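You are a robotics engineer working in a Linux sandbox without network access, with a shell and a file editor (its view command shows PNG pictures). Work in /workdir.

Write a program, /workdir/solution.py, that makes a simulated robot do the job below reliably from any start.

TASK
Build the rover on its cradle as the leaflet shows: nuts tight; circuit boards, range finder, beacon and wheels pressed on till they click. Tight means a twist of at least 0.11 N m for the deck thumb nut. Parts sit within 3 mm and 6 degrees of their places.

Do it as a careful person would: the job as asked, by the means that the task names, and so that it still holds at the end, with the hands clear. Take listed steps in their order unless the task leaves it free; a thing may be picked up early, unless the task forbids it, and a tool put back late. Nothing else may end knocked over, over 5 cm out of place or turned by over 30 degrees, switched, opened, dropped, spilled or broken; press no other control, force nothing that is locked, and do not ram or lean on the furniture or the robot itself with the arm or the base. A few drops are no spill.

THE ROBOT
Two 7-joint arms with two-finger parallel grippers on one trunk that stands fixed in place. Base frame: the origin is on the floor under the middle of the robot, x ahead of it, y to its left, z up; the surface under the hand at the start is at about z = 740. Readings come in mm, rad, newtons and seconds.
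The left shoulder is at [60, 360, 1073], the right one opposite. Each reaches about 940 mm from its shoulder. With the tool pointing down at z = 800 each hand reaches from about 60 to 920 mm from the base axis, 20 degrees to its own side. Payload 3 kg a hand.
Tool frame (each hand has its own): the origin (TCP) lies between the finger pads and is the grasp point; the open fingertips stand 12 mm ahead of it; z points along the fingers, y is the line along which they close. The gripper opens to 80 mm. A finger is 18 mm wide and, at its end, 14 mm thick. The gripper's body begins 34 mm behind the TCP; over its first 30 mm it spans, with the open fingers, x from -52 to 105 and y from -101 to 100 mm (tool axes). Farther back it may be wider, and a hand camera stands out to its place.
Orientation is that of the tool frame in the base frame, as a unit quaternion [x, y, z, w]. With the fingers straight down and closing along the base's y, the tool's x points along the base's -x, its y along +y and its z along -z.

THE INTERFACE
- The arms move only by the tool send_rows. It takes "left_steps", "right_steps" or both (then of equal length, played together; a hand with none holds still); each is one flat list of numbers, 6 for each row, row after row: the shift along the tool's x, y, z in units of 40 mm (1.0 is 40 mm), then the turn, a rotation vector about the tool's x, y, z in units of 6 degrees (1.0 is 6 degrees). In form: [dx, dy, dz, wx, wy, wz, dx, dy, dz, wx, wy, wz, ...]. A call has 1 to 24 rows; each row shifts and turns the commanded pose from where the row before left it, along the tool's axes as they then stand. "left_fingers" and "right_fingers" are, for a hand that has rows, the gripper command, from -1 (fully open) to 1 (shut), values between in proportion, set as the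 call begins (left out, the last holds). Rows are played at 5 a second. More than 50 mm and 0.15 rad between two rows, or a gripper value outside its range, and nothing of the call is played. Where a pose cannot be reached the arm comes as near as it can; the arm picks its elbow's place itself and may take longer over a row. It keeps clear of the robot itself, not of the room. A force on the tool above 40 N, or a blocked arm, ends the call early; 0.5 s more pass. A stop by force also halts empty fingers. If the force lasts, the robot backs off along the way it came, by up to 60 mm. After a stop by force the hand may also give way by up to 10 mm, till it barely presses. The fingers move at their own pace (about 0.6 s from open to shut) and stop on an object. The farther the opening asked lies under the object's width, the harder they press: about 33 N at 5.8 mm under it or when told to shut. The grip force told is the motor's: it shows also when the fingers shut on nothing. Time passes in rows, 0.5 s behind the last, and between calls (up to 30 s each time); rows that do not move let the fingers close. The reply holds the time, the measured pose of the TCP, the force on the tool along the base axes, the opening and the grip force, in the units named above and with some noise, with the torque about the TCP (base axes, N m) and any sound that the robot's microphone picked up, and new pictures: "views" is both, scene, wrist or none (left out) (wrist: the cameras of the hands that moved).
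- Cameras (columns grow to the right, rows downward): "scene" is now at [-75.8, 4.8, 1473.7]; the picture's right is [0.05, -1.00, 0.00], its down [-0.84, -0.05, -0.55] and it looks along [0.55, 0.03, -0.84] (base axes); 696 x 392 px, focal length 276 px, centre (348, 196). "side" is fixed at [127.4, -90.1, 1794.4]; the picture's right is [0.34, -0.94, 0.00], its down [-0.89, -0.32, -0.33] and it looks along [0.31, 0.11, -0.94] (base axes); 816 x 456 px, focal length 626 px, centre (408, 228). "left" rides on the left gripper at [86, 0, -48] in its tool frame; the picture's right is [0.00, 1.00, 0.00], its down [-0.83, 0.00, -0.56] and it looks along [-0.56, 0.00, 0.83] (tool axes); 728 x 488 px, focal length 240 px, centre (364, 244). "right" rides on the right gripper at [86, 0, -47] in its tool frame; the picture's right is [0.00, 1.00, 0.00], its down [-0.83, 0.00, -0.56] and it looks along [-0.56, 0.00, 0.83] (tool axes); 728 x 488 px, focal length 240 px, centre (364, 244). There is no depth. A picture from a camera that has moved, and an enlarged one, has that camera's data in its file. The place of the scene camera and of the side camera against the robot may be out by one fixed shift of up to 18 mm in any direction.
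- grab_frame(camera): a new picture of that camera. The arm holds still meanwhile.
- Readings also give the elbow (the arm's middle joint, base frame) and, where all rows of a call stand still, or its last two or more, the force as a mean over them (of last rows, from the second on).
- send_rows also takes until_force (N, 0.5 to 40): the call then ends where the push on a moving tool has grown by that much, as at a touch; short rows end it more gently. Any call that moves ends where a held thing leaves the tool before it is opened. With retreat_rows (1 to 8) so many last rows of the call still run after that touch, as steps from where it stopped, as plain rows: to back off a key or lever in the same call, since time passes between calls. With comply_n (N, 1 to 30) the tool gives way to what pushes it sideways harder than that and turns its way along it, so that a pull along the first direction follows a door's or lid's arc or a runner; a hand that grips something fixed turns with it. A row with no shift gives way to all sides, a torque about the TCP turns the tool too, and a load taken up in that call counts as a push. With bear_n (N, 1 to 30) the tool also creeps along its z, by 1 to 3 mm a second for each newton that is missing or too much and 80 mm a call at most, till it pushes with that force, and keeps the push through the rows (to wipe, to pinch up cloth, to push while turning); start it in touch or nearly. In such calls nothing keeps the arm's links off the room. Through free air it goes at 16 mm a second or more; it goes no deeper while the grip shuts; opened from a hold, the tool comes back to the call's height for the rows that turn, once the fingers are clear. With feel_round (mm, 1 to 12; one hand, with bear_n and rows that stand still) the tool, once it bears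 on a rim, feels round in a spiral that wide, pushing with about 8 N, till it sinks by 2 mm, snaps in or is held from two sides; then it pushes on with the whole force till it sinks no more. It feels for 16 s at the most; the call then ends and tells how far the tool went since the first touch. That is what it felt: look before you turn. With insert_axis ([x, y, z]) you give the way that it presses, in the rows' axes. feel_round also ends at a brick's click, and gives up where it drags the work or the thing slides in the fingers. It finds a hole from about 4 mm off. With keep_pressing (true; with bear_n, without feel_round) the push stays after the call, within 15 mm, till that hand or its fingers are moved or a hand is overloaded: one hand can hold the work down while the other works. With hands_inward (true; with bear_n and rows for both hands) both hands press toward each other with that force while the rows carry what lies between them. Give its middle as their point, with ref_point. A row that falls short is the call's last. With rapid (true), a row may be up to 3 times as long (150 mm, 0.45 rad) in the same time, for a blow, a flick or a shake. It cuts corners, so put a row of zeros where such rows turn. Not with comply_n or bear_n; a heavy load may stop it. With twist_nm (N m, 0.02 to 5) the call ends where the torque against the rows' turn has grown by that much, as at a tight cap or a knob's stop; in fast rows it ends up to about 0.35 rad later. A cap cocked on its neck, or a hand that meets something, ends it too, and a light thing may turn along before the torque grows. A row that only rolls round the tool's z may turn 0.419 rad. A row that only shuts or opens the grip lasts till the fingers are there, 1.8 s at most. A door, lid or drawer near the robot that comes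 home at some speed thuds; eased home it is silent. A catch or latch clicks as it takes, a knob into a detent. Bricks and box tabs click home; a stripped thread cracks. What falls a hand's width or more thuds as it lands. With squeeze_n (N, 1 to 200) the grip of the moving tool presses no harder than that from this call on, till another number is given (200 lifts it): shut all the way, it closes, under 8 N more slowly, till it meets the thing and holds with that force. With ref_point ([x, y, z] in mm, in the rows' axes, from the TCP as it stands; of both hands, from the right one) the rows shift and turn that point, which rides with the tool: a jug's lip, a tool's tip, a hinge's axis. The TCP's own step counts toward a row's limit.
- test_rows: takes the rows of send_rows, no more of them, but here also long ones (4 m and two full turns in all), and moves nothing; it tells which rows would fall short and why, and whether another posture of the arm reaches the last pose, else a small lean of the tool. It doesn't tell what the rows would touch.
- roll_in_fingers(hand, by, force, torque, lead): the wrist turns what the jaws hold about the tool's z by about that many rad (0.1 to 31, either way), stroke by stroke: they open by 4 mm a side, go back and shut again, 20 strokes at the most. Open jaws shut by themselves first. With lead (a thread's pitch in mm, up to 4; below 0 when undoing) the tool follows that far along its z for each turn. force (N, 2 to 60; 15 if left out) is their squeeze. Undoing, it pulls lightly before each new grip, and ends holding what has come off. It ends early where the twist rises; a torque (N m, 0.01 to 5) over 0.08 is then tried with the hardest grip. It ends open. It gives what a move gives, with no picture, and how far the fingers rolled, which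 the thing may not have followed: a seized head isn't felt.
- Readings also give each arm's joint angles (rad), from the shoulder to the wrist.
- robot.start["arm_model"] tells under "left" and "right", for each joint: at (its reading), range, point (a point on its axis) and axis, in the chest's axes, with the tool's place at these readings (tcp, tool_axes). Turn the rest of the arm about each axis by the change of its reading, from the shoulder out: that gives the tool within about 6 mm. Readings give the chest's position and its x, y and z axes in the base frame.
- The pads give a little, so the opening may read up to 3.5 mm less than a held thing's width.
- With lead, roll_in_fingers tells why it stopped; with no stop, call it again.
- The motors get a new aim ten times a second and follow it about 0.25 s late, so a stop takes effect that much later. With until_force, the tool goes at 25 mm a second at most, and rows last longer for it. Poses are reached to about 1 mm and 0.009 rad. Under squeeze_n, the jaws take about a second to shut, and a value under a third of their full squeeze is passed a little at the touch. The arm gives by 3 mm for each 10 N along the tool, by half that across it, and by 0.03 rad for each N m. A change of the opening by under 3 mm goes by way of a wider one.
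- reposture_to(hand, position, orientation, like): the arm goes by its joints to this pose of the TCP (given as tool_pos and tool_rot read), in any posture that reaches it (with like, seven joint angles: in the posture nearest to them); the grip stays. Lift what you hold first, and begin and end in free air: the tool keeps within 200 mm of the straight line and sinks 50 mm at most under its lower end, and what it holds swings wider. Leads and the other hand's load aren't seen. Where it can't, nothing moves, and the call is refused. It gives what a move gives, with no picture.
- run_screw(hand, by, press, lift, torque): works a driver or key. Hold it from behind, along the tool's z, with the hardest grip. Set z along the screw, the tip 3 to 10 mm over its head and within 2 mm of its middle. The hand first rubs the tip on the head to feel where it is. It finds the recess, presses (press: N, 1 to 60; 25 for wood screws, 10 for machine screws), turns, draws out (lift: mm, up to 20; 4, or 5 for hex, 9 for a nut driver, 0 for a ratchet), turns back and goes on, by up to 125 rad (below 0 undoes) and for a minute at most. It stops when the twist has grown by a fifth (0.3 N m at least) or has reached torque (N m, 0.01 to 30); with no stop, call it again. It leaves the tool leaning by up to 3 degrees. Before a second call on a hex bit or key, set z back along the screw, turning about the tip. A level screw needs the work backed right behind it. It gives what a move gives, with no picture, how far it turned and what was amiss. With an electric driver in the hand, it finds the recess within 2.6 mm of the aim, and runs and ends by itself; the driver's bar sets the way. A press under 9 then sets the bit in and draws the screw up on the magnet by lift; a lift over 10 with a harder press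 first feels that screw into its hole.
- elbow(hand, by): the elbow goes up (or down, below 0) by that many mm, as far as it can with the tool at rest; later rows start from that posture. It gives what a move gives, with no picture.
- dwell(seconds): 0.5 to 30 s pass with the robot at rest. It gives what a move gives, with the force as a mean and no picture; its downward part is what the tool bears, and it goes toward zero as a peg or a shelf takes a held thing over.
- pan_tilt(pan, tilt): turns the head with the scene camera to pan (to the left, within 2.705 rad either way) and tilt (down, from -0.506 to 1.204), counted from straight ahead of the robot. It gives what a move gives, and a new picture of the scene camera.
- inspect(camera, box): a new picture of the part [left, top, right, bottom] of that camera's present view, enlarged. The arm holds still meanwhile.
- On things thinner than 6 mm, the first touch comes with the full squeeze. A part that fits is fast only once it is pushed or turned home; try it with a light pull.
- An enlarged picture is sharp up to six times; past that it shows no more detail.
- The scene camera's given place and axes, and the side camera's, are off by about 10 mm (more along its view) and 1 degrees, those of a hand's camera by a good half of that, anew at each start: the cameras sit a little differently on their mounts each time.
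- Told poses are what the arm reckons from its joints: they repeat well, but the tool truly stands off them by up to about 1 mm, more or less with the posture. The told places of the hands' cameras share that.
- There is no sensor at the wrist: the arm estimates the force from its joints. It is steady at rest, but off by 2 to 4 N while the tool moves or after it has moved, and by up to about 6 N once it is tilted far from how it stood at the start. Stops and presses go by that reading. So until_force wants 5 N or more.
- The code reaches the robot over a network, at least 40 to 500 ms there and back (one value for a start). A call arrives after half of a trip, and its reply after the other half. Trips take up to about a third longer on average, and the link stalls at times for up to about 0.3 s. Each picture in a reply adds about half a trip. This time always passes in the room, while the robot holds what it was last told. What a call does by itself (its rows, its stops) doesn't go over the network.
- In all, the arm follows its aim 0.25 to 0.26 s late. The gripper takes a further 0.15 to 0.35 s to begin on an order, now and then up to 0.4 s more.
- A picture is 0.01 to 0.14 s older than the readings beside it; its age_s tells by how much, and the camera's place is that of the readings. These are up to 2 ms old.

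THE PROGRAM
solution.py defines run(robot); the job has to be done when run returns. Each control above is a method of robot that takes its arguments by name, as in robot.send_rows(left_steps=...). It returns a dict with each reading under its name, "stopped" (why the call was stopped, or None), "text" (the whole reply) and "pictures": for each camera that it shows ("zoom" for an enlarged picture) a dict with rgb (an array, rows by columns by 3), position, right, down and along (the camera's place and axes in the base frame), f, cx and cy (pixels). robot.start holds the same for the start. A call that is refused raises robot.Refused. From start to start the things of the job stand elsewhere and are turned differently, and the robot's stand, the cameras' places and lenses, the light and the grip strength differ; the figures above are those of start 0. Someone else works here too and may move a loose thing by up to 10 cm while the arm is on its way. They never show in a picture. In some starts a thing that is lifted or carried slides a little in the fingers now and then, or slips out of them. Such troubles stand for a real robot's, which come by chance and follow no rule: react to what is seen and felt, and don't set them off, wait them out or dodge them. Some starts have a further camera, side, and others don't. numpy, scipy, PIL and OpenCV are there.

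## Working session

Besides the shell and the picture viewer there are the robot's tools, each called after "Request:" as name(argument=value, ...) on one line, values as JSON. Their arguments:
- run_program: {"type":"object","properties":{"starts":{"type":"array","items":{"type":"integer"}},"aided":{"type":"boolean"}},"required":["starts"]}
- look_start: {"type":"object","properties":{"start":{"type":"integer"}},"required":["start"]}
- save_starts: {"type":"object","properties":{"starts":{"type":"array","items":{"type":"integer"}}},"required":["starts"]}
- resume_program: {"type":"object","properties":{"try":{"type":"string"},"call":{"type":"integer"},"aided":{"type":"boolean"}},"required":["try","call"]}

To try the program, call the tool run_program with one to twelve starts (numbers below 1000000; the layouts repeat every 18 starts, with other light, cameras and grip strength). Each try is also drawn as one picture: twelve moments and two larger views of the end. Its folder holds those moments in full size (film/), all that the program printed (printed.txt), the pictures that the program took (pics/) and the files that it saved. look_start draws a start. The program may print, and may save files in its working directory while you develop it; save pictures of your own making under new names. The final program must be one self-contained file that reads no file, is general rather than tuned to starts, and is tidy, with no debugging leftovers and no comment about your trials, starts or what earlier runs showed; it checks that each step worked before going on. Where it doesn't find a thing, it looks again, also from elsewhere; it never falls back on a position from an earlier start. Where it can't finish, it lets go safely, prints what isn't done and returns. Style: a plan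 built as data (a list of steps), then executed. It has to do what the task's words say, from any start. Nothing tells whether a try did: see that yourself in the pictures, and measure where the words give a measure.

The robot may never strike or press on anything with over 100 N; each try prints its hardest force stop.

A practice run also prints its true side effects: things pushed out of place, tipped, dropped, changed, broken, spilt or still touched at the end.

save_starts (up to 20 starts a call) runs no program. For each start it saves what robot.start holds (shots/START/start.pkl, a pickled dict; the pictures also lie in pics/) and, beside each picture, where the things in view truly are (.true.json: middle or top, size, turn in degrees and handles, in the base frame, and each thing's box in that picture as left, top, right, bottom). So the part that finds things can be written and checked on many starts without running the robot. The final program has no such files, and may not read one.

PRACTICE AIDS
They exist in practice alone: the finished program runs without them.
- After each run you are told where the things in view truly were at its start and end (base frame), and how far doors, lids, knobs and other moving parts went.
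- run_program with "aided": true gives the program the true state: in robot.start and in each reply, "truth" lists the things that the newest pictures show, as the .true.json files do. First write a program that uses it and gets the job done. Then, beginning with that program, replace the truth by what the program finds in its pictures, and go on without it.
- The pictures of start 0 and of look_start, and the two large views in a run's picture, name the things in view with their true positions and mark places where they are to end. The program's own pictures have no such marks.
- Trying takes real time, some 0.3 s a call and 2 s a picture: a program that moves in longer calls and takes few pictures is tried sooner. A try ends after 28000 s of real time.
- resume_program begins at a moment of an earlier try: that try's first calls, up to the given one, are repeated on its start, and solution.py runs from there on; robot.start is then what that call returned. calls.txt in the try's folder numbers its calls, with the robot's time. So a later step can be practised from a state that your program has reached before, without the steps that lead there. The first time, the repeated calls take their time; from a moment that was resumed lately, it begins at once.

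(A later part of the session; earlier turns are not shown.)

Request:
run_program(starts=[9,11,4,5])

```text
start 9: the program ran to its end; ended at 589 s after 385 calls; force stops 0; side effects: none; picture: runs/014_start9/film.png
truly, at the start (base frame, mm): gear motor middle [531.0, 106.0, 759.0], turned 86.0 degrees; gear motor middle [532.0, -205.0, 759.0], turned 94.0 degrees; battery pack middle [619.0, -285.0, 757.0], turned 127.0 degrees; deck spacer middle [692.0, 87.0, 759.0], turned -97.0 degrees; deck spacer middle [621.0, 65.0, 759.0], turned -162.0 degrees; deck spacer middle [578.0, 323.0, 751.0], turned -10.0 degrees; deck spacer middle [421.0, 74.0, 759.0], turned -105.0 degrees; rover deck middle [590.0, 212.0, 764.0], turned -90.0 degrees; deck thumb nut middle [447.0, -87.0, 754.0], turned -49.0 degrees; deck thumb nut middle [495.0, -360.0, 754.0], turned -158.0 degrees; deck thumb nut middle [750.0, -297.0, 746.0], turned -116.0 degrees; deck thumb nut middle [428.0, -164.0, 754.0], turned 91.0 degrees; rover controller middle [425.0, -421.0, 754.0], turned 28.0 degrees; motor shield middle [387.0, -280.0, 757.0], turned -59.0 degrees; range finder middle [572.0, 46.0, 769.0], turned -95.0 degrees; rover beacon middle [471.0, 92.0, 765.0], turned 96.0 degrees
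truly, at the end (base frame, mm): gear motor middle [605.0, -82.0, 787.0], turned 87.0 degrees; gear motor middle [599.0, -175.0, 787.0], turned 143.0 degrees; battery pack middle [535.0, -124.0, 785.0], turned -94.0 degrees; deck spacer middle [645.0, -171.0, 787.0], turned -94.0 degrees; deck spacer middle [650.0, -91.0, 787.0], turned 150.0 degrees; deck spacer middle [493.0, -161.0, 787.0], turned -52.0 degrees; deck spacer middle [498.0, -81.0, 787.0], turned -128.0 degrees; rover deck middle [572.0, -126.0, 805.0], turned -94.0 degrees; deck thumb nut middle [438.0, -151.0, 754.0], turned -52.0 degrees; deck thumb nut middle [474.0, -428.0, 754.0], turned -161.0 degrees; deck thumb nut middle [750.0, -297.0, 746.0], turned -116.0 degrees; deck thumb nut middle [416.0, -228.0, 754.0], turned 88.0 degrees; rover controller middle [572.0, -126.0, 817.0], turned -94.0 degrees; motor shield middle [568.0, -126.0, 828.0], turned -94.0 degrees; range finder middle [504.0, -122.0, 823.0], turned -94.0 degrees; rover beacon middle [638.0, -130.0, 819.0], turned 75.0 degrees
142 the part does not go in; 336 the part is not home; 337 no grip is within reach; 337 no grip is within reach; 353 no grip is within reach; 353 no grip is within reach; 353 no grip is within reach; 369 no grip is within reach; 369 no grip is within reach; 369 no grip is within reach; 385 no grip is within reach; 385 no grip is within reach; 385 no grip is within reach; EXC Trouble('no grip is within reach') call 385

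start 11: the program ran to its end; ended at 574 s after 362 calls; force stops 0; side effects: none; picture: runs/014_start11/film.png
truly, at the start (base frame, mm): gear motor middle [431.0, 156.0, 759.0], turned 77.0 degrees; gear motor middle [432.0, -155.0, 759.0], turned 103.0 degrees; battery pack middle [554.0, -221.0, 757.0], turned 44.0 degrees; deck spacer middle [557.0, 188.0, 759.0], turned 100.0 degrees; deck spacer middle [364.0, 191.0, 759.0], turned -87.0 degrees; deck spacer middle [265.0, -7.0, 751.0], turned 96.0 degrees; deck spacer middle [299.0, -98.0, 759.0], turned 100.0 degrees; rover deck middle [490.0, 262.0, 764.0], turned -90.0 degrees; deck thumb nut middle [311.0, -129.0, 754.0], turned -70.0 degrees; deck thumb nut middle [404.0, -78.0, 754.0], turned 13.0 degrees; deck thumb nut middle [251.0, -268.0, 746.0], turned -76.0 degrees; deck thumb nut middle [605.0, -358.0, 746.0], turned -178.0 degrees; rover controller middle [447.0, -252.0, 757.0], turned 85.0 degrees; motor shield middle [472.0, -444.0, 749.0], turned 131.0 degrees; range finder middle [595.0, 37.0, 769.0], turned -89.0 degrees; rover beacon middle [321.0, 124.0, 765.0], turned 10.0 degrees
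truly, at the end (base frame, mm): gear motor middle [510.0, 48.0, 787.0], turned 65.0 degrees; gear motor middle [511.0, -46.0, 787.0], turned 118.0 degrees; battery pack middle [443.0, 0.0, 785.0], turned -89.0 degrees; deck spacer middle [557.0, 41.0, 787.0], turned 61.0 degrees; deck spacer middle [364.0, 191.0, 759.0], turned -87.0 degrees; deck spacer middle [557.0, -39.0, 787.0], turned 119.0 degrees; deck spacer middle [299.0, -98.0, 759.0], turned 100.0 degrees; rover deck middle [490.0, 262.0, 764.0], turned -90.0 degrees; deck thumb nut middle [311.0, -129.0, 754.0], turned -70.0 degrees; deck thumb nut middle [404.0, -78.0, 754.0], turned 13.0 degrees; deck thumb nut middle [251.0, -268.0, 746.0], turned -76.0 degrees; deck thumb nut middle [605.0, -358.0, 746.0], turned -178.0 degrees; rover controller middle [447.0, -252.0, 757.0], turned 85.0 degrees; motor shield middle [472.0, -444.0, 749.0], turned 131.0 degrees; range finder middle [596.0, 37.0, 769.0], turned -89.0 degrees; rover beacon middle [321.0, 124.0, 765.0], turned 10.0 degrees
124 the part does not go in; 195 the grip missed; 201 the part is not where it was; 226 the grip missed; 253 the grip missed; 263 the grip missed; 273 the grip missed; 299 the grip missed; 305 the part has moved; 316 the grip missed; 343 the grip missed; 353 the grip missed; 362 the part has moved; EXC Trouble('the part has moved') call 362

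start 4: the program ran to its end; ended at 524 s after 364 calls; force stops 0; side effects: none; picture: runs/014_start4/film.png
truly, at the start (base frame, mm): gear motor middle [481.0, 6.0, 759.0], turned 83.0 degrees; gear motor middle [482.0, -305.0, 759.0], turned 96.0 degrees; battery pack middle [592.0, -455.0, 757.0], turned -19.0 degrees; deck spacer middle [312.0, -12.0, 751.0], turned 93.0 degrees; deck spacer middle [356.0, 7.0, 759.0], turned -85.0 degrees; deck spacer middle [319.0, -209.0, 751.0], turned 112.0 degrees; deck spacer middle [483.0, -44.0, 759.0], turned -62.0 degrees; rover deck middle [615.0, 146.0, 761.0], turned 96.0 degrees; deck thumb nut middle [407.0, -257.0, 754.0], turned 39.0 degrees; deck thumb nut middle [451.0, -578.0, 746.0], turned 168.0 degrees; deck thumb nut middle [609.0, -243.0, 754.0], turned -158.0 degrees; deck thumb nut middle [550.0, -230.0, 754.0], turned -21.0 degrees; rover controller middle [340.0, -396.0, 757.0], turned -22.0 degrees; motor shield middle [457.0, -508.0, 753.0], turned 160.0 degrees; range finder middle [402.0, -56.0, 769.0], turned -175.0 degrees; rover beacon middle [347.0, 46.0, 765.0], turned 98.0 degrees
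truly, at the end (base frame, mm): gear motor middle [560.0, -105.0, 787.0], turned 55.0 degrees; gear motor middle [560.0, -199.0, 787.0], turned 126.0 degrees; battery pack middle [493.0, -152.0, 785.0], turned -90.0 degrees; deck spacer middle [453.0, -112.0, 787.0], turned 75.0 degrees; deck spacer middle [606.0, -112.0, 787.0], turned -123.0 degrees; deck spacer middle [605.0, -192.0, 787.0], turned 123.0 degrees; deck spacer middle [453.0, -193.0, 787.0], turned -77.0 degrees; rover deck middle [529.0, -152.0, 805.0], turned -90.0 degrees; deck thumb nut middle [407.0, -258.0, 754.0], turned 39.0 degrees; deck thumb nut middle [451.0, -578.0, 746.0], turned 168.0 degrees; deck thumb nut middle [609.0, -244.0, 754.0], turned -159.0 degrees; deck thumb nut middle [550.0, -231.0, 754.0], turned -21.0 degrees; rover controller middle [529.0, -152.0, 817.0], turned -90.0 degrees; motor shield middle [525.0, -152.0, 828.0], turned -90.0 degrees; range finder middle [461.0, -152.0, 823.0], turned -90.0 degrees; rover beacon middle [595.0, -152.0, 819.0], turned 64.0 degrees
155 the grip missed; 165 the grip missed; 175 the grip missed; 316 no grip is within reach; 316 no grip is within reach; 316 no grip is within reach; 332 no grip is within reach; 332 no grip is within reach; 332 no grip is within reach; 348 no grip is within reach; 348 no grip is within reach; 348 no grip is within reach; 364 no grip is within reach; 364 no grip is within reach; 364 no grip is within reach; EXC Trouble('no grip is within reach') call 364

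start 5: the program ran to its end; ended at 775 s after 382 calls; force stops 0; side effects: none; picture: runs/014_start5/film.png
truly, at the start (base frame, mm): gear motor middle [531.0, 6.0, 759.0], turned 77.0 degrees; gear motor middle [532.0, -305.0, 759.0], turned 103.0 degrees; battery pack middle [720.0, -442.0, 754.0], turned 84.0 degrees; deck spacer middle [373.0, 129.0, 751.0], turned -26.0 degrees; deck spacer middle [417.0, -16.0, 759.0], turned -30.0 degrees; deck spacer middle [517.0, 127.0, 759.0], turned -98.0 degrees; deck spacer middle [542.0, 232.0, 751.0], turned 127.0 degrees; rover deck middle [628.0, 146.0, 764.0], turned -91.0 degrees; deck thumb nut middle [411.0, -257.0, 754.0], turned -18.0 degrees; deck thumb nut middle [511.0, -424.0, 754.0], turned 155.0 degrees; deck thumb nut middle [570.0, -511.0, 746.0], turned -38.0 degrees; deck thumb nut middle [394.0, -437.0, 754.0], turned -172.0 degrees; rover controller middle [545.0, -607.0, 749.0], turned 25.0 degrees; motor shield middle [575.0, -381.0, 757.0], turned 4.0 degrees; range finder middle [450.0, 243.0, 761.0], turned 14.0 degrees; rover beacon middle [657.0, -339.0, 765.0], turned -41.0 degrees
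truly, at the end (base frame, mm): gear motor middle [611.0, -102.0, 787.0], turned 63.0 degrees; gear motor middle [611.0, -196.0, 787.0], turned 120.0 degrees; battery pack middle [544.0, -150.0, 785.0], turned -90.0 degrees; deck spacer middle [373.0, 129.0, 751.0], turned -26.0 degrees; deck spacer middle [657.0, -109.0, 787.0], turned -56.0 degrees; deck spacer middle [517.0, 127.0, 759.0], turned -98.0 degrees; deck spacer middle [542.0, 232.0, 751.0], turned 127.0 degrees; rover deck middle [628.0, 146.0, 764.0], turned -91.0 degrees; deck thumb nut middle [411.0, -257.0, 754.0], turned -18.0 degrees; deck thumb nut middle [511.0, -424.0, 754.0], turned 155.0 degrees; deck thumb nut middle [570.0, -511.0, 746.0], turned -38.0 degrees; deck thumb nut middle [394.0, -437.0, 754.0], turned -172.0 degrees; rover controller middle [545.0, -607.0, 749.0], turned 25.0 degrees; motor shield middle [575.0, -381.0, 757.0], turned 4.0 degrees; range finder middle [450.0, 243.0, 761.0], turned 14.0 degrees; rover beacon middle [657.0, -339.0, 765.0], turned -41.0 degrees
32 the part has moved; 125 the part is not where it was; 145 the part is not where it was; 168 the part is not where it was; 192 the part is not where it was; 219 the part is not where it was; 246 the part is not where it was; 278 the grip missed; 283 the part is not where it was; 307 the part is not where it was; 330 the part is not where it was; 357 the part is not where it was; 382 the grip missed; EXC Trouble('the grip missed') call 382
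```

```bash
cd /workdir; ls runs | tail -20; wc -l src/*.py; cat dev/lg.sh; cat dev/hook.py
```

```text
008_start10
008_start12
008_start13
008_start15
008_start16
008_start19
008_start2
008_start22
008_start26
008_start3
008_start7
009_start9
010_start9
011_start9
012_start9
013_start9
014_start11
014_start4
014_start5
014_start9
  189 src/a_geom.py
  252 src/b_view.py
  140 src/c_parts.py
  251 src/d_find.py
  145 src/e_arm.py
  171 src/f_plan.py
  384 src/g_job.py
 1532 total
#!/bin/bash
# usage: lg.sh RUN [from-pattern [to-pattern]]
f=$(ls -d /workdir/runs/$1* | tail -1)/log.txt
if [ -n "$2" ]; then sed -n "/$2/,/${3:-=== end}/p" $f; else cat $f; fi | grep -v "miss\|repost.*g[0-9.]*$" | sed 's/ T\[[^]]*\]//; s/  */ /g; s/\[ /[/g' | cut -c1-${W:-260}


# ============================ DEV HOOK ============================
import os, pickle, time, traceback, json
np.set_printoptions(precision=2, suppress=True, linewidth=200)
CFG = json.load(open('/workdir/dev/cfg.json'))
_LOG = open('log.txt', 'w'); _N = [0]; _T0 = time.time(); _B = [None]
def log(*a):
    print(*a, file=_LOG, flush=True)
def pstr(T): return f"{T[:3,3]} {Rotation.from_matrix(T[:3,:3]).as_euler('xyz',degrees=True).round(1)}"
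def tstr(a, b):
    t = twist_between(a, b); return f"{t[:3]} {np.degrees(t[3:]).round(1)}"
_ROUTINE = ('clock', 'left', 'right', 'chest', 'head')
_call = Link.call
def call(self, control, **k):
    _N[0] += 1
    try: r = _call(self, control, **k)
    except Trouble as e:
        log(f'#{_N[0]} {control} REFUSED {e}'); raise
    if control in ('inspect', 'grab_frame'): return r
    h = k.get('hand') or ('left' if 'left_steps' in k else 'right')
    o = {a: (np.round(b, 2).tolist() if not isinstance(b, str) else b) for a, b in k.items() if not a.endswith('_steps') and a not in ('hand', 'like', 'orientation', 'position')}
    extra = [l[:150] for l in r['text'].split('\n') if l.strip() and not l.startswith(_ROUTINE) and not l.startswith('stopped')]
    n = len(k.get(h + '_steps', [])) // 6
    log(f"#{_N[0]} {r['clock']:.0f}s {control[:6]} {h[0]} {n or ''} {o or ''} -> {r[h+'_tool_pos']} F{r[h+'_contact_force']} T{r[h+'_wrist_torque']} w{r[h+'_gripper_width']} g{r[h+'_grasp_force']}", *extra, *([f"STOP<{r['stopped'].split('; the commanded')[0].replace('stopped in ','')[:170]}>"] if r['stopped'] else []),
        *[f'KEY {a}' for a, b in r.items() if not a.startswith(_ROUTINE + ('stopped', 'the ')) and a not in ('text', 'stopped', 'pictures')])
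    return r
Link.call = call
_glide = Arm.glide
def glide(self, pose, *a, **k):
    r = _glide(self, pose, *a, **k); log('      miss', tstr(pose, self.pose)); return r
Arm.glide = glide
_alook = Arm.look
_VIEWS = []
def alook(self, *a, **k):
    v = _alook(self, *a, **k); v.n = _N[0]; v.drawn = {}; _VIEWS.append(v)
    os.makedirs('my', exist_ok=True)
    pickle.dump(dict(f=v.f, cx=v.centre[0] + .5, cy=v.centre[1] + .5, tool=v.tool, opening=v.opening, arm=self.name, mount=self.mount, light=self.light, scene=_dump_scene()), open(f'my/{v.n:04d}.pkl', 'wb'))
    cv2.imwrite(f'my/{v.n:04d}.png', v.rgb[..., ::-1], [cv2.IMWRITE_PNG_COMPRESSION, 1])
    return v
Arm.look = alook
def _flush():
    for v in _VIEWS: pickle.dump(v.drawn, open(f'my/{v.n:04d}.fit', 'wb'))
    _VIEWS.clear()
def _key(t):
    for n, x in _B[0].scene.rover.items():
        if x is t: return n
    return t.kind.name
_refit = Scene.refit
def refit(self, views, thing, *a, **k):
    p = thing.pose; s = _refit(self, views, thing, *a, **k)
    log(f'   refit {_key(thing)} v{[v.n for v in views]} s={s:.2f} d={tstr(p, thing.pose)}')
    for v in views: v.drawn[_key(thing)] = (thing.kind.name, thing.pose)
    return s
Scene.refit = refit
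_rr = Scene.refit_rover
def rr(self, views, *a, **k):
    p = self.rover['chassis'].pose; s = _rr(self, views, *a, **k)
    log(f"   rover v{[v.n for v in views]} s={s:.2f} d={tstr(p, self.rover['chassis'].pose)} at {pstr(self.rover['chassis'].pose)}")
    for v in views:
        for n, t in self.rover.items(): v.drawn[n] = (t.kind.name, t.pose)
    return s
Scene.refit_rover = rr
_spot = Scene.spot
def spot(self, views, kind, *a, **k):
    f = _spot(self, views, kind, *a, **k)
    log(f'   spot {kind.name} v{[v.n for v in views][:2]}', *[f'| {m:.2f} {pstr(p)}' for m, p in f])
    for v in views:
        for i, (m, p) in enumerate(f): v.drawn[f'{kind.name}{i}'] = (kind.name, p)
    return f
Scene.spot = spot
_plan = Builder.plan
def plan(self, step, thing):
    t = time.process_time(); m = _plan(self, step, thing)
    if not m: log('   plan NONE', thing.kind.name, pstr(thing.pose)); return m
    log(f'   plan {m.arm.name} {thing.kind.name} direct={m.direct} w={m.width} take {pstr(m.start @ m.grip)} leave {pstr(m.goal @ m.grip)} q={m.goal_joints} {time.process_time()-t:.1f}s')
    return m
Builder.plan = plan
_short = Builder.short; _S = [0]
def short(self, step):
    s = _short(self, step); (s != _S[0]) and log(f'   short {s:.2f} off {tstr(self.tool_at(step, s), self.move.arm.pose)}'); _S[0] = s; return s
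Builder.short = short
_tinit = Trouble.__init__
def tinit(self, *a):
    log('   !! TROUBLE', *a); print(_N[0], str(a[0])[-48:], end='; '); _tinit(self, *a)
Trouble.__init__ = tinit
def _dump_scene():
    s = _B[0] and _B[0].scene
    return s and dict(bench=s.bench, leaflet=s.leaflet, rover={n: (t.kind.name, t.pose) for n, t in s.rover.items()}, loose=[(t.kind.name, t.pose) for t in s.loose])
def _load_scene(d):
    s = Scene(d['bench']); s.leaflet = d['leaflet']; K = dict(KINDS, chassis=FRAME)
    s.rover = {n: Thing(K[k], frame(p[:3, 3], Rotation.from_matrix(p[:3, :3]).as_matrix())) for n, (k, p) in d['rover'].items()}; s.loose = [Thing(K[k], p) for k, p in d['loose']]
    return s
_fit_part = Builder.fit_part
def fit_part(self, step):
    if step.name in self.scene.rover or any(w in step.name for w in CFG.get('skip', ())): return
    _flush()
    log(f'=== {step.name} after call {_N[0]} real {time.time()-_T0:.0f}s cpu {time.process_time():.0f}s')
    st = dict(self.link.readings); st['pictures'] = {a.name: a.lens for a in self.arms}
    pickle.dump(dict(scene=_dump_scene(), start=st, arms=[(a.mount, a.light) for a in self.arms]), open(f'state_{_N[0]}.pkl', 'wb'))
    if step.name == CFG.get('stop'): raise SystemError('stop')
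    _fit_part(self, step)
    if step.name in self.scene.rover:
        p = self.scene.rover[step.name].pose; log('   SEATED', tstr(step.kind.aligned(self.seat(step), p), p))
Builder.fit_part = fit_part
_binit = Builder.__init__
def binit(self, robot):
    _B[0] = self
    if robot.start['clock'] < 1: return _binit(self, robot)
    d = pickle.load(open(f"/workdir/runs/{CFG['try']}/state_{CFG.get('state', CFG['call'])}.pkl", 'rb')); _N[0] = CFG['call']
    now = dict(robot.start); robot.start = d['start']; _binit(self, robot)
    self.link.readings.update({k: v for k, v in now.items() if k != 'pictures'})
    self.scene = _load_scene(d['scene'])
    for a, (m, l) in zip(self.arms, d['arms']): a.mount, a.light = m, l
    self.find_bench = lambda: None
    first = self.survey
    def survey(*a, **k): self.survey = first
    self.survey = survey
Builder.__init__ = binit
_run = run
def run(robot):
    try:
        if CFG.get('exp'): exec(open('/workdir/dev/' + CFG['exp']).read(), dict(globals(), b=Builder(robot), robot=robot))
        else: _run(robot)
    except Exception as e:
        log(traceback.format_exc()); print('EXC', repr(e)[:80], 'call', _N[0])
    _flush(); log(f'=== end real {time.time()-_T0:.0f}s cpu {time.process_time():.0f}s')
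```

```bash
cd /workdir; cat src/g_job.py
```

```text
# ----------------------------------------------------------------------------
# The job
# ----------------------------------------------------------------------------

class Step:
    """One part of the leaflet.

    The part goes to its seat on its base, along the way given in the seat's axes; it first meets the base so many mm
    (depth) before it is home, and is then laid in, pressed on or screwed down.
    """

    def __init__(self, name, kind, base, seat, depth, finish, way=-Z):
        self.name, self.kind, self.base = name, KINDS[kind], base
        self.seat, self.depth, self.finish, self.way = seat, depth, finish, way


CORNERS = dict(zip(("rear left", "rear right", "front left", "front right"), POSTS))
PLAN = [
    Step("battery", "battery", "chassis", shift(-37, 0, 0), 6, "lay"),
    Step("left motor", "motor", "chassis", shift(30.5, 40, 11), 7, "lay"),
    Step("right motor", "motor", "chassis", shift(30.5, -40, 11) @ UPSIDE_DOWN, 7, "lay", way=Z),
    *[Step(f"{corner} spacer", "spacer", "chassis", shift(*post, 11), 31, "lay") for corner, post in CORNERS.items()],
    Step("deck", "deck", "chassis", shift(z=22), 9, "lay"),
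    *[Step(f"{corner} nut", "nut", "deck", shift(*post, 3), 6, "screw") for corner, post in CORNERS.items()],
    Step("controller", "controller", "deck", shift(z=8), 5, "press"),
    Step("shield", "shield", "controller", shift(-4, 0, 11.7), 6, "press"),
    Step("beacon", "beacon", "deck", shift(66, 0, 4), 7, "press"),
    Step("range finder", "finder", "deck", shift(-66, 0, 4), 7, "press"),
    *[Step(f"{side} wheel", "wheel", f"{side} motor", shift(20.5, 24.5, 0) @ turn(X, -90), 8, "press") for side in ("left", "right")]]


class Lookout:
    """Moves the arms through free air, and finds out where things are."""

    def __init__(self, robot):
        self.link = Link(robot)
        self.arms = [Arm(self.link, "left", 1), Arm(self.link, "right", -1)]
        self.scene, self.held, self.move = None, None, None

    def look(self, arm, points=None, rim=0.0):
        view = arm.look(points, rim)
        centre = view.at_height(view.size / 2, self.scene.bench[2, 3] + BOARD_TOP)
        width = view.pixel_size(centre) * view.size[0]
        arm.light = view.sort_colours(self.scene.ground(width / 60, centre, width), arm.light)
        return view

    def travel(self, arm, pose, near=None):
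        """Takes the hand to a pose by the shortest route that clears everything; the other hand goes out of the way."""
        for other in self.arms:
            if other is not arm and gap(other.pose, other.home)[0] > 30:
                self.route(other, other.home)
        self.route(arm, pose, near)

    def route(self, arm, pose, near=None):
        relief = Relief(self.scene, [self.held])
        load = moved(inverse(self.move.grip), self.held.kind.skin) if self.held else np.zeros((0, 3))
        (end,), (strain,) = arm.solve(pose, near)
        if not np.isfinite(strain):
            raise Trouble("a place is out of reach")
        here, there = (arm.pose, arm.joints), (pose, end)
        home = (arm.home, arm.solve(arm.home)[0][0])

        def above(stop, by):
            higher = shift(z=by) @ stop[0]
            higher[:2, 3] -= 0.25 * max(by - 60, 0) * unit(higher[:2, 3] - arm.pivots[0, :2])
            (joints,), (strain,) = arm.solve(higher, stop[1])
            return [(higher, joints)] if by and np.isfinite(strain) else []

        for via, (up, down) in itertools.product(([], [home]), ((0, 0), (50, 0), (0, 50), (50, 50), (130, 0), (0, 130), (130, 130))):
            stops = [here] + above(here, up) + via + above(there, down) + [there]
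            room = np.concatenate([relief.clearance(arm, a[1], b[1], load) for a, b in zip(stops, stops[1:])])
            if (room > np.minimum(20, np.where(np.arange(len(room)) < len(room) / 2, room[0], room[-1]) - 1)).all():
                break
        else:
            raise Trouble("no way is clear")
        for stop in stops[1:]:
            self.felt(arm.swing(*stop))

    def felt(self, reply):
        if reply["stopped"]:
            raise Trouble(reply["stopped"])

    def calibrate(self, arm):
        for _ in range(3):
            views = []
            for opening in (12, 80):
                arm.jaws(opening)
                views.append(arm.look(arm.pose[:3, 3], 55))
            mount, support = calibrate(views[::-1])
            if support > 0.35:
                arm.mount = mount
                return
        raise Trouble(f"the {arm.name} camera does not show the fingers")

    def find_bench(self):
        """Finds the chassis and the leaflet from high above."""
        views, found = [], []
        for arm in self.arms:
            self.felt(arm.swing(arm.home, arm.solve(arm.home)[0][0]))
            self.calibrate(arm)
        level = 776.0
        ground = np.insert(lattice(np.arange(200, 950, 4.0), np.arange(-600, 600, 4.0)), 2, level, axis=2)
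        for arm in self.arms:
            views.append(arm.look())
            arm.light = views[-1].sort_colours(ground[::3, ::3] + MAT_TOP * Z, arm.light)
            found += search(views[-1], FRAME, ground, lambda point: level - 4, lambda shape, pose: doubt(15, 8, 0.3, 8))
        merit, pose = max(found, key=lambda option: option[0], default=(0, None))
        if merit < 0.25:
            raise Trouble("the chassis is not in sight")
        self.scene = scene = Scene(settled(FRAME, pose))
        scene.leaflet = fit([(view, LEAFLET) for view in views], scene.leaflet, doubt(20, 0.5, 0.1, 3), 40)[0]
        return views

    def survey(self, offset=(0, 0, 0)):
        """Looks over the whole bench with both hands, and finds the loose parts anew."""
        scene, views, close = self.scene, [], []
        for arm in self.arms:
            station = pointing_down((0, 0, 0), 90 * arm.side, 20)
            station[:3, 3] = moved(scene.bench, np.add((-30, 225, 370), offset) * (1, arm.side, 1)) - (station @ MOUNT)[:3, 3]
            self.travel(arm, station)
            arm.jaws(80)
            close.append(self.look(arm, scene.bench[:3, 3], 85))
            views += [self.look(arm, moved(scene.bench, (x, y * arm.side, -30)), 160) for y in (110, 370) for x in (-140, 100)]
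        if len(scene.rover) == 1:
            scene.refit_rover(close, doubt(15, 10, 0.05, 3), 16)
            scene.bench = settled(FRAME, scene.rover["chassis"].pose)
            scene.leaflet[2, 3] = scene.bench[2, 3] + MAT_TOP
            scene.leaflet = fit([(view, LEAFLET) for view in views], scene.leaflet, doubt(20, 0.5, 0.1, 3), 16)[0]
        before, scene.loose = scene.loose, []
        for kind in KINDS.values():
            found = [Thing(kind, pose) for _, pose in scene.spot(views, kind, scene.ground())]
            found += [old for old in before if old.kind is kind and all(gap(old.pose, new.pose)[0] > 20 for new in found)]
            scene.loose += found[:kind.count - sum(part.kind is kind for part in scene.rover.values())]


class Builder(Lookout):
    """Carries the plan out."""

    def seat(self, step):
        return self.scene.rover[step.base].pose @ step.seat

    def choose(self, step):
        """The loose part to move next, and its move: one for this step if any can be gripped, else one in its way."""
        scene = self.scene
        for offset in ((0, 0, 0), (-70, 40, -40), (50, -60, -20)):
            if not any(thing.kind is step.kind for thing in scene.loose):
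                self.survey(offset)
        wanted = sorted((thing for thing in scene.loose if thing.kind is step.kind),
                        key=lambda thing: np.linalg.norm(thing.centre - self.seat(step)[:3, 3]))
        if not wanted:
            raise Trouble("the part is not to be found")
        others = sorted((np.linalg.norm(thing.centre - wanted[0].centre) - thing.shape.radius, i)
                        for i, thing in enumerate(scene.loose) if thing not in wanted and thing.kind.name != "wheel")
        for thing in wanted + [scene.loose[i] for distance, i in others if distance < 70]:
            move = self.plan(step, thing)
            if move:
                return thing, move
        raise Trouble("no grip is within reach")

    def plan(self, step, thing):
        """A move of the thing to the step's seat or, failing that, to a better place on the board."""
        self.scene.settle(thing)
        kind, relief, seat = thing.kind, Relief(self.scene, [thing]), self.seat(step)
        if kind.name == "wheel":
            thing.pose = max(thing.pose, thing.pose @ UPSIDE_DOWN, key=lambda pose: pose[:3, 2] @ seat[:3, 2])
        screwed = step.finish == "screw"
        if kind is step.kind and (not screwed or thing.pose[2, 2] > 0.985):
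            move = choose_move(self.arms, relief, thing, seat @ kind.spins, [0] if screwed else LEANS)
            if move:
                move.direct = True
                return move
        spots, costs = free_spots(relief, self.scene, thing, self.arms[int(seat[1, 3] < 0)])
        up = seat[2, :3] if kind is step.kind else thing.pose[2, :3]
        for lie, slack in itertools.product(sorted((lies[0] for lies in kind.lies), key=lambda lie: -lie[2, :3] @ up), sorted({0, kind.slack})):
            ways = [kind.resting(turn(Z, yaw) @ turn(Y, slack) @ lie) for yaw in range(0, 360, 45)]
            goals = np.array([shift(*spot) @ way for spot in spots for way in ways])
            move = choose_move(self.arms, relief, thing, goals, LEANS, np.repeat(costs, len(ways)))
            if move:
                return move
        return None

    def hover(self, arm, tool, joints, height=110.0):
        """The highest pose over the tool pose, up to that height, that the arm reaches."""
        poses = np.array([raised(tool, by) for by in np.linspace(height, 55, 5)])
        return poses[np.isfinite(arm.solve(poses, joints)[1]).argmax()]

    def refind(self, arm, thing):
        """Looks for the thing where it should be, then round about, and gives the view. A thing that is gone is forgotten."""
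        scene, shape, was = self.scene, thing.shape, thing.pose
        for within in (12 + shape.radius / 4, 130):
            view = self.look(arm, thing.centre, 0.9 * shape.radius + max(within, 35))
            found = scene.spot([view], thing.kind, scene.ground(1.5, thing.centre, within + shape.radius), [thing])
            found.append(rated(view, shape, best_fit([(view, shape)], was, scene.leeway(shape, was), 4), view.covered()))
            merit, pose = max(found, key=lambda option: option[0])
            if merit > thing.kind.least_merit:
                thing.pose = pose
                return view
        scene.loose.remove(thing)
        raise Lost("the part is not where it was")

    def pick(self, step, thing, move):
        """Takes hold of the thing; the move is chosen anew once the thing is seen from near."""
        scene = self.scene
        for _ in range(4):
            arm, joints = move.arm, move.start_joints
            self.travel(arm, self.hover(arm, move.start @ move.grip, joints), joints)
            arm.jaws(move.width + PICK_SPARE)
            first = self.refind(arm, thing)
            width, move = move.width, self.plan(step, thing)
            if not move:
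                raise Trouble("no grip is within reach")
            aside, askew = gap(arm.pose, raised(move.start @ move.grip, 85))
            if (move.arm, move.width) == (arm, width) and aside < 45 and askew < 20 and np.abs(move.start_joints - joints).max() < 0.6:
                break
        else:
            raise Trouble("the part does not stay put")
        self.felt(arm.glide(raised(move.start @ move.grip, 40)))
        second = self.look(arm, thing.corners, 12)
        scene.refit([first, second], thing, scene.leeway(thing.shape, thing.pose), 3)
        if belied(second, thing.shape, thing.pose):
            raise Trouble("the part has moved")
        thing.pose = thing.kind.aligned(settled(thing.kind, thing.pose), move.start)
        tool = thing.pose @ move.grip
        self.felt(arm.glide(raised(tool, 22)))
        if arm.glide(tool, until_force=8)["stopped"]:
            if gap(arm.pose, tool)[0] > 3.5:
                raise Trouble("the fingers came down on something")
            arm.glide(raised(arm.pose, 1))
        arm.jaws(0)
        if not move.gripping():
            arm.jaws(move.width + PICK_SPARE)
            raise Trouble("the grip missed")
        move.close_on(thing.pose)
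        self.held, self.move = thing, move
        self.felt(arm.glide(raised(arm.pose, 60)))

    def sight(self, step, views):
        """Brings the rover's pose, and above all that of the step's base, in line with the views."""
        scene = self.scene
        if scene.refit_rover(views, doubt(2, 1.5, 0.3, 0.6), 4) > 0.25:
            scene.bench[2, 3] += 0.2 * (scene.rover["chassis"].pose[2, 3] - scene.bench[2, 3])
            scene.refit(views, scene.rover[step.base], doubt(0.4, 0.2, 0.2, 0.3), 1.2)

    def check_grip(self, *others):
        """Measures how the part sits in the fingers, in a picture that also shows the other points."""
        move, thing = self.move, self.held
        thing.pose = move.part
        view = self.look(move.arm, np.vstack([thing.corners, *others]), 22)
        expected, spread = view.tool @ inverse(move.taken), doubt((0.7, 0.3), 1.0, (1, 3), 1, view.tool[:3, :3])
        support = self.scene.refit([view], thing, spread, 4, expected)
        if support < 0.35 or gap(thing.pose, expected)[0] > 2:
            support = self.scene.refit([view], thing, 9 * spread, 8, expected)
        if support < 0.27:
            raise Trouble("the part does not sit right in the fingers")
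        move.grip = inverse(thing.pose) @ view.tool
        view.hand = view.hand + [(thing.shape, thing.pose)]
        return view

    def way(self, step):
        return self.seat(step)[:3, :3] @ step.way

    def tool_at(self, step, short):
        """The tool pose that holds the part so many mm short of its seat."""
        return shift(*-short * self.way(step)) @ step.kind.aligned(self.seat(step), self.move.goal) @ self.move.grip

    def short(self, step):
        """How far the held part is from its seat, along its way."""
        return (self.seat(step) - self.move.part)[:3, 3] @ self.way(step)

    def line_up(self, step):
        """Brings the held part to just before its base, by two pictures of both."""
        arm, views = self.move.arm, []
        for short, over in ((5, 35), (7, 0)):
            self.felt(arm.glide(raised(self.tool_at(step, step.depth + short), over)))
            views.append(self.check_grip(moved(self.seat(step), step.kind.shape.corners)))
            self.sight(step, views)
        self.felt(arm.glide(self.tool_at(step, step.depth + 4)))

    def lay(self, step):
        if self.short(step) > 1.8:
            self.move.arm.bear(self.way(step), 10, 1, feel_round=3)
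        return self.short(step) < 2.5

    def press(self, step):
        self.move.arm.bear(self.way(step), 25, 1, feel_round=3)
        if self.short(step) > 1:
            self.move.arm.bear(self.way(step), 30, 3)
        return self.short(step) < 2

    def screw(self, step):
        arm = self.move.arm
        arm.bear(self.way(step), 8, 1, feel_round=3)
        for _ in range(4):
            if self.link.call("roll_in_fingers", hand=arm.name, by=31, force=20, torque=0.17, lead=0.8)["stopped"]:
                return True
        return False

    def insert(self, step):
        move, arm, thing = self.move, self.move.arm, self.held
        self.travel(arm, raised(self.tool_at(step, step.depth + 5), 45), move.goal_joints)
        for _ in range(3):
            self.line_up(step)
            arm.glide(self.tool_at(step, -3), 2.0, until_force=8)
            if getattr(self, step.finish)(step):
                break
            self.felt(arm.glide(shift(*(self.short(step) - step.depth - 6) * self.way(step)) @ arm.pose, 4.0))
        else:
            raise Trouble("the part does not go in")
        thing.pose = step.kind.aligned(self.seat(step), move.part)
        self.release()
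        view = self.look(arm, thing.corners, 25)
        self.sight(step, [view])
        thing.pose = step.kind.aligned(self.seat(step), thing.pose)
        seat, spread = thing.pose, doubt(0.6, 0.6, 2, 2)
        spread[:3, :3] += 4 * np.outer(self.way(step), self.way(step))
        support = self.scene.refit([view], thing, spread, 4)
        aside, askew = gap(thing.pose, step.kind.aligned(seat, thing.pose))
        if support < 0.25 or aside > 2.8 or askew > 6:
            raise Trouble("the part is not home")
        self.scene.loose.remove(thing)
        self.scene.rover[step.name] = thing

    def release(self):
        arm = self.move.arm
        if arm.opening < self.move.width + 3:
            arm.jaws(self.move.width + RELEASE_SPARE)
        self.held = None
        arm.glide(raised(arm.pose, 45))

    def set_down(self, goal, joints):
        move, arm, thing = self.move, self.move.arm, self.held
        self.travel(arm, raised(goal @ move.grip, 55), joints)
        self.felt(arm.glide(raised(goal @ move.grip, 20)))
        with contextlib.suppress(Trouble):
            self.check_grip()
        arm.glide(shift(z=-5) @ goal @ move.grip, 2.0, until_force=6)
        thing.pose = move.part
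        self.release()

    def recover(self):
        """Leaves the hands empty and in free air; a part that has slipped out is looked for beneath the hand."""
        scene, move, thing = self.scene, self.move, self.held
        slipped = thing and not move.gripping()
        if slipped:
            self.held, below = None, move.part[:3, 3]
            thing.pose = move.start
            if np.linalg.norm((below - thing.centre)[:2]) > 40:
                thing.pose = shift(*below[:2], scene.floor(below)) @ thing.kind.lies[0][0]
        for arm in self.arms:
            if arm.pose[2, 3] < scene.bench[2, 3] + 90:
                arm.glide(raised(arm.pose, scene.bench[2, 3] + 100 - arm.pose[2, 3]))
        if slipped:
            self.refind(move.arm, thing)
        elif thing:
            self.set_down(move.start, move.start_joints)

    def fit_part(self, step):
        """Brings a part home, by way of the board where it first needs another grip, and tries again after a trouble."""
        troubles, trouble = 0, None
        for _ in range(12):
            try:
                if trouble:
                    self.recover()
                    if isinstance(trouble, Lost) or troubles % 3 == 0:
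                        self.survey()
                    trouble = None
                self.pick(step, *self.choose(step))
                if self.move.direct:
                    return self.insert(step)
                self.set_down(self.move.goal, self.move.goal_joints)
            except Trouble as new:
                troubles, trouble = troubles + 1, new
        raise trouble or Trouble("the part could not be brought to its place")


def run(robot):
    builder = Builder(robot)
    builder.find_bench()
    builder.survey()
    for step in PLAN:
        builder.fit_part(step)
    builder.travel(builder.arms[0], builder.arms[0].home)
```

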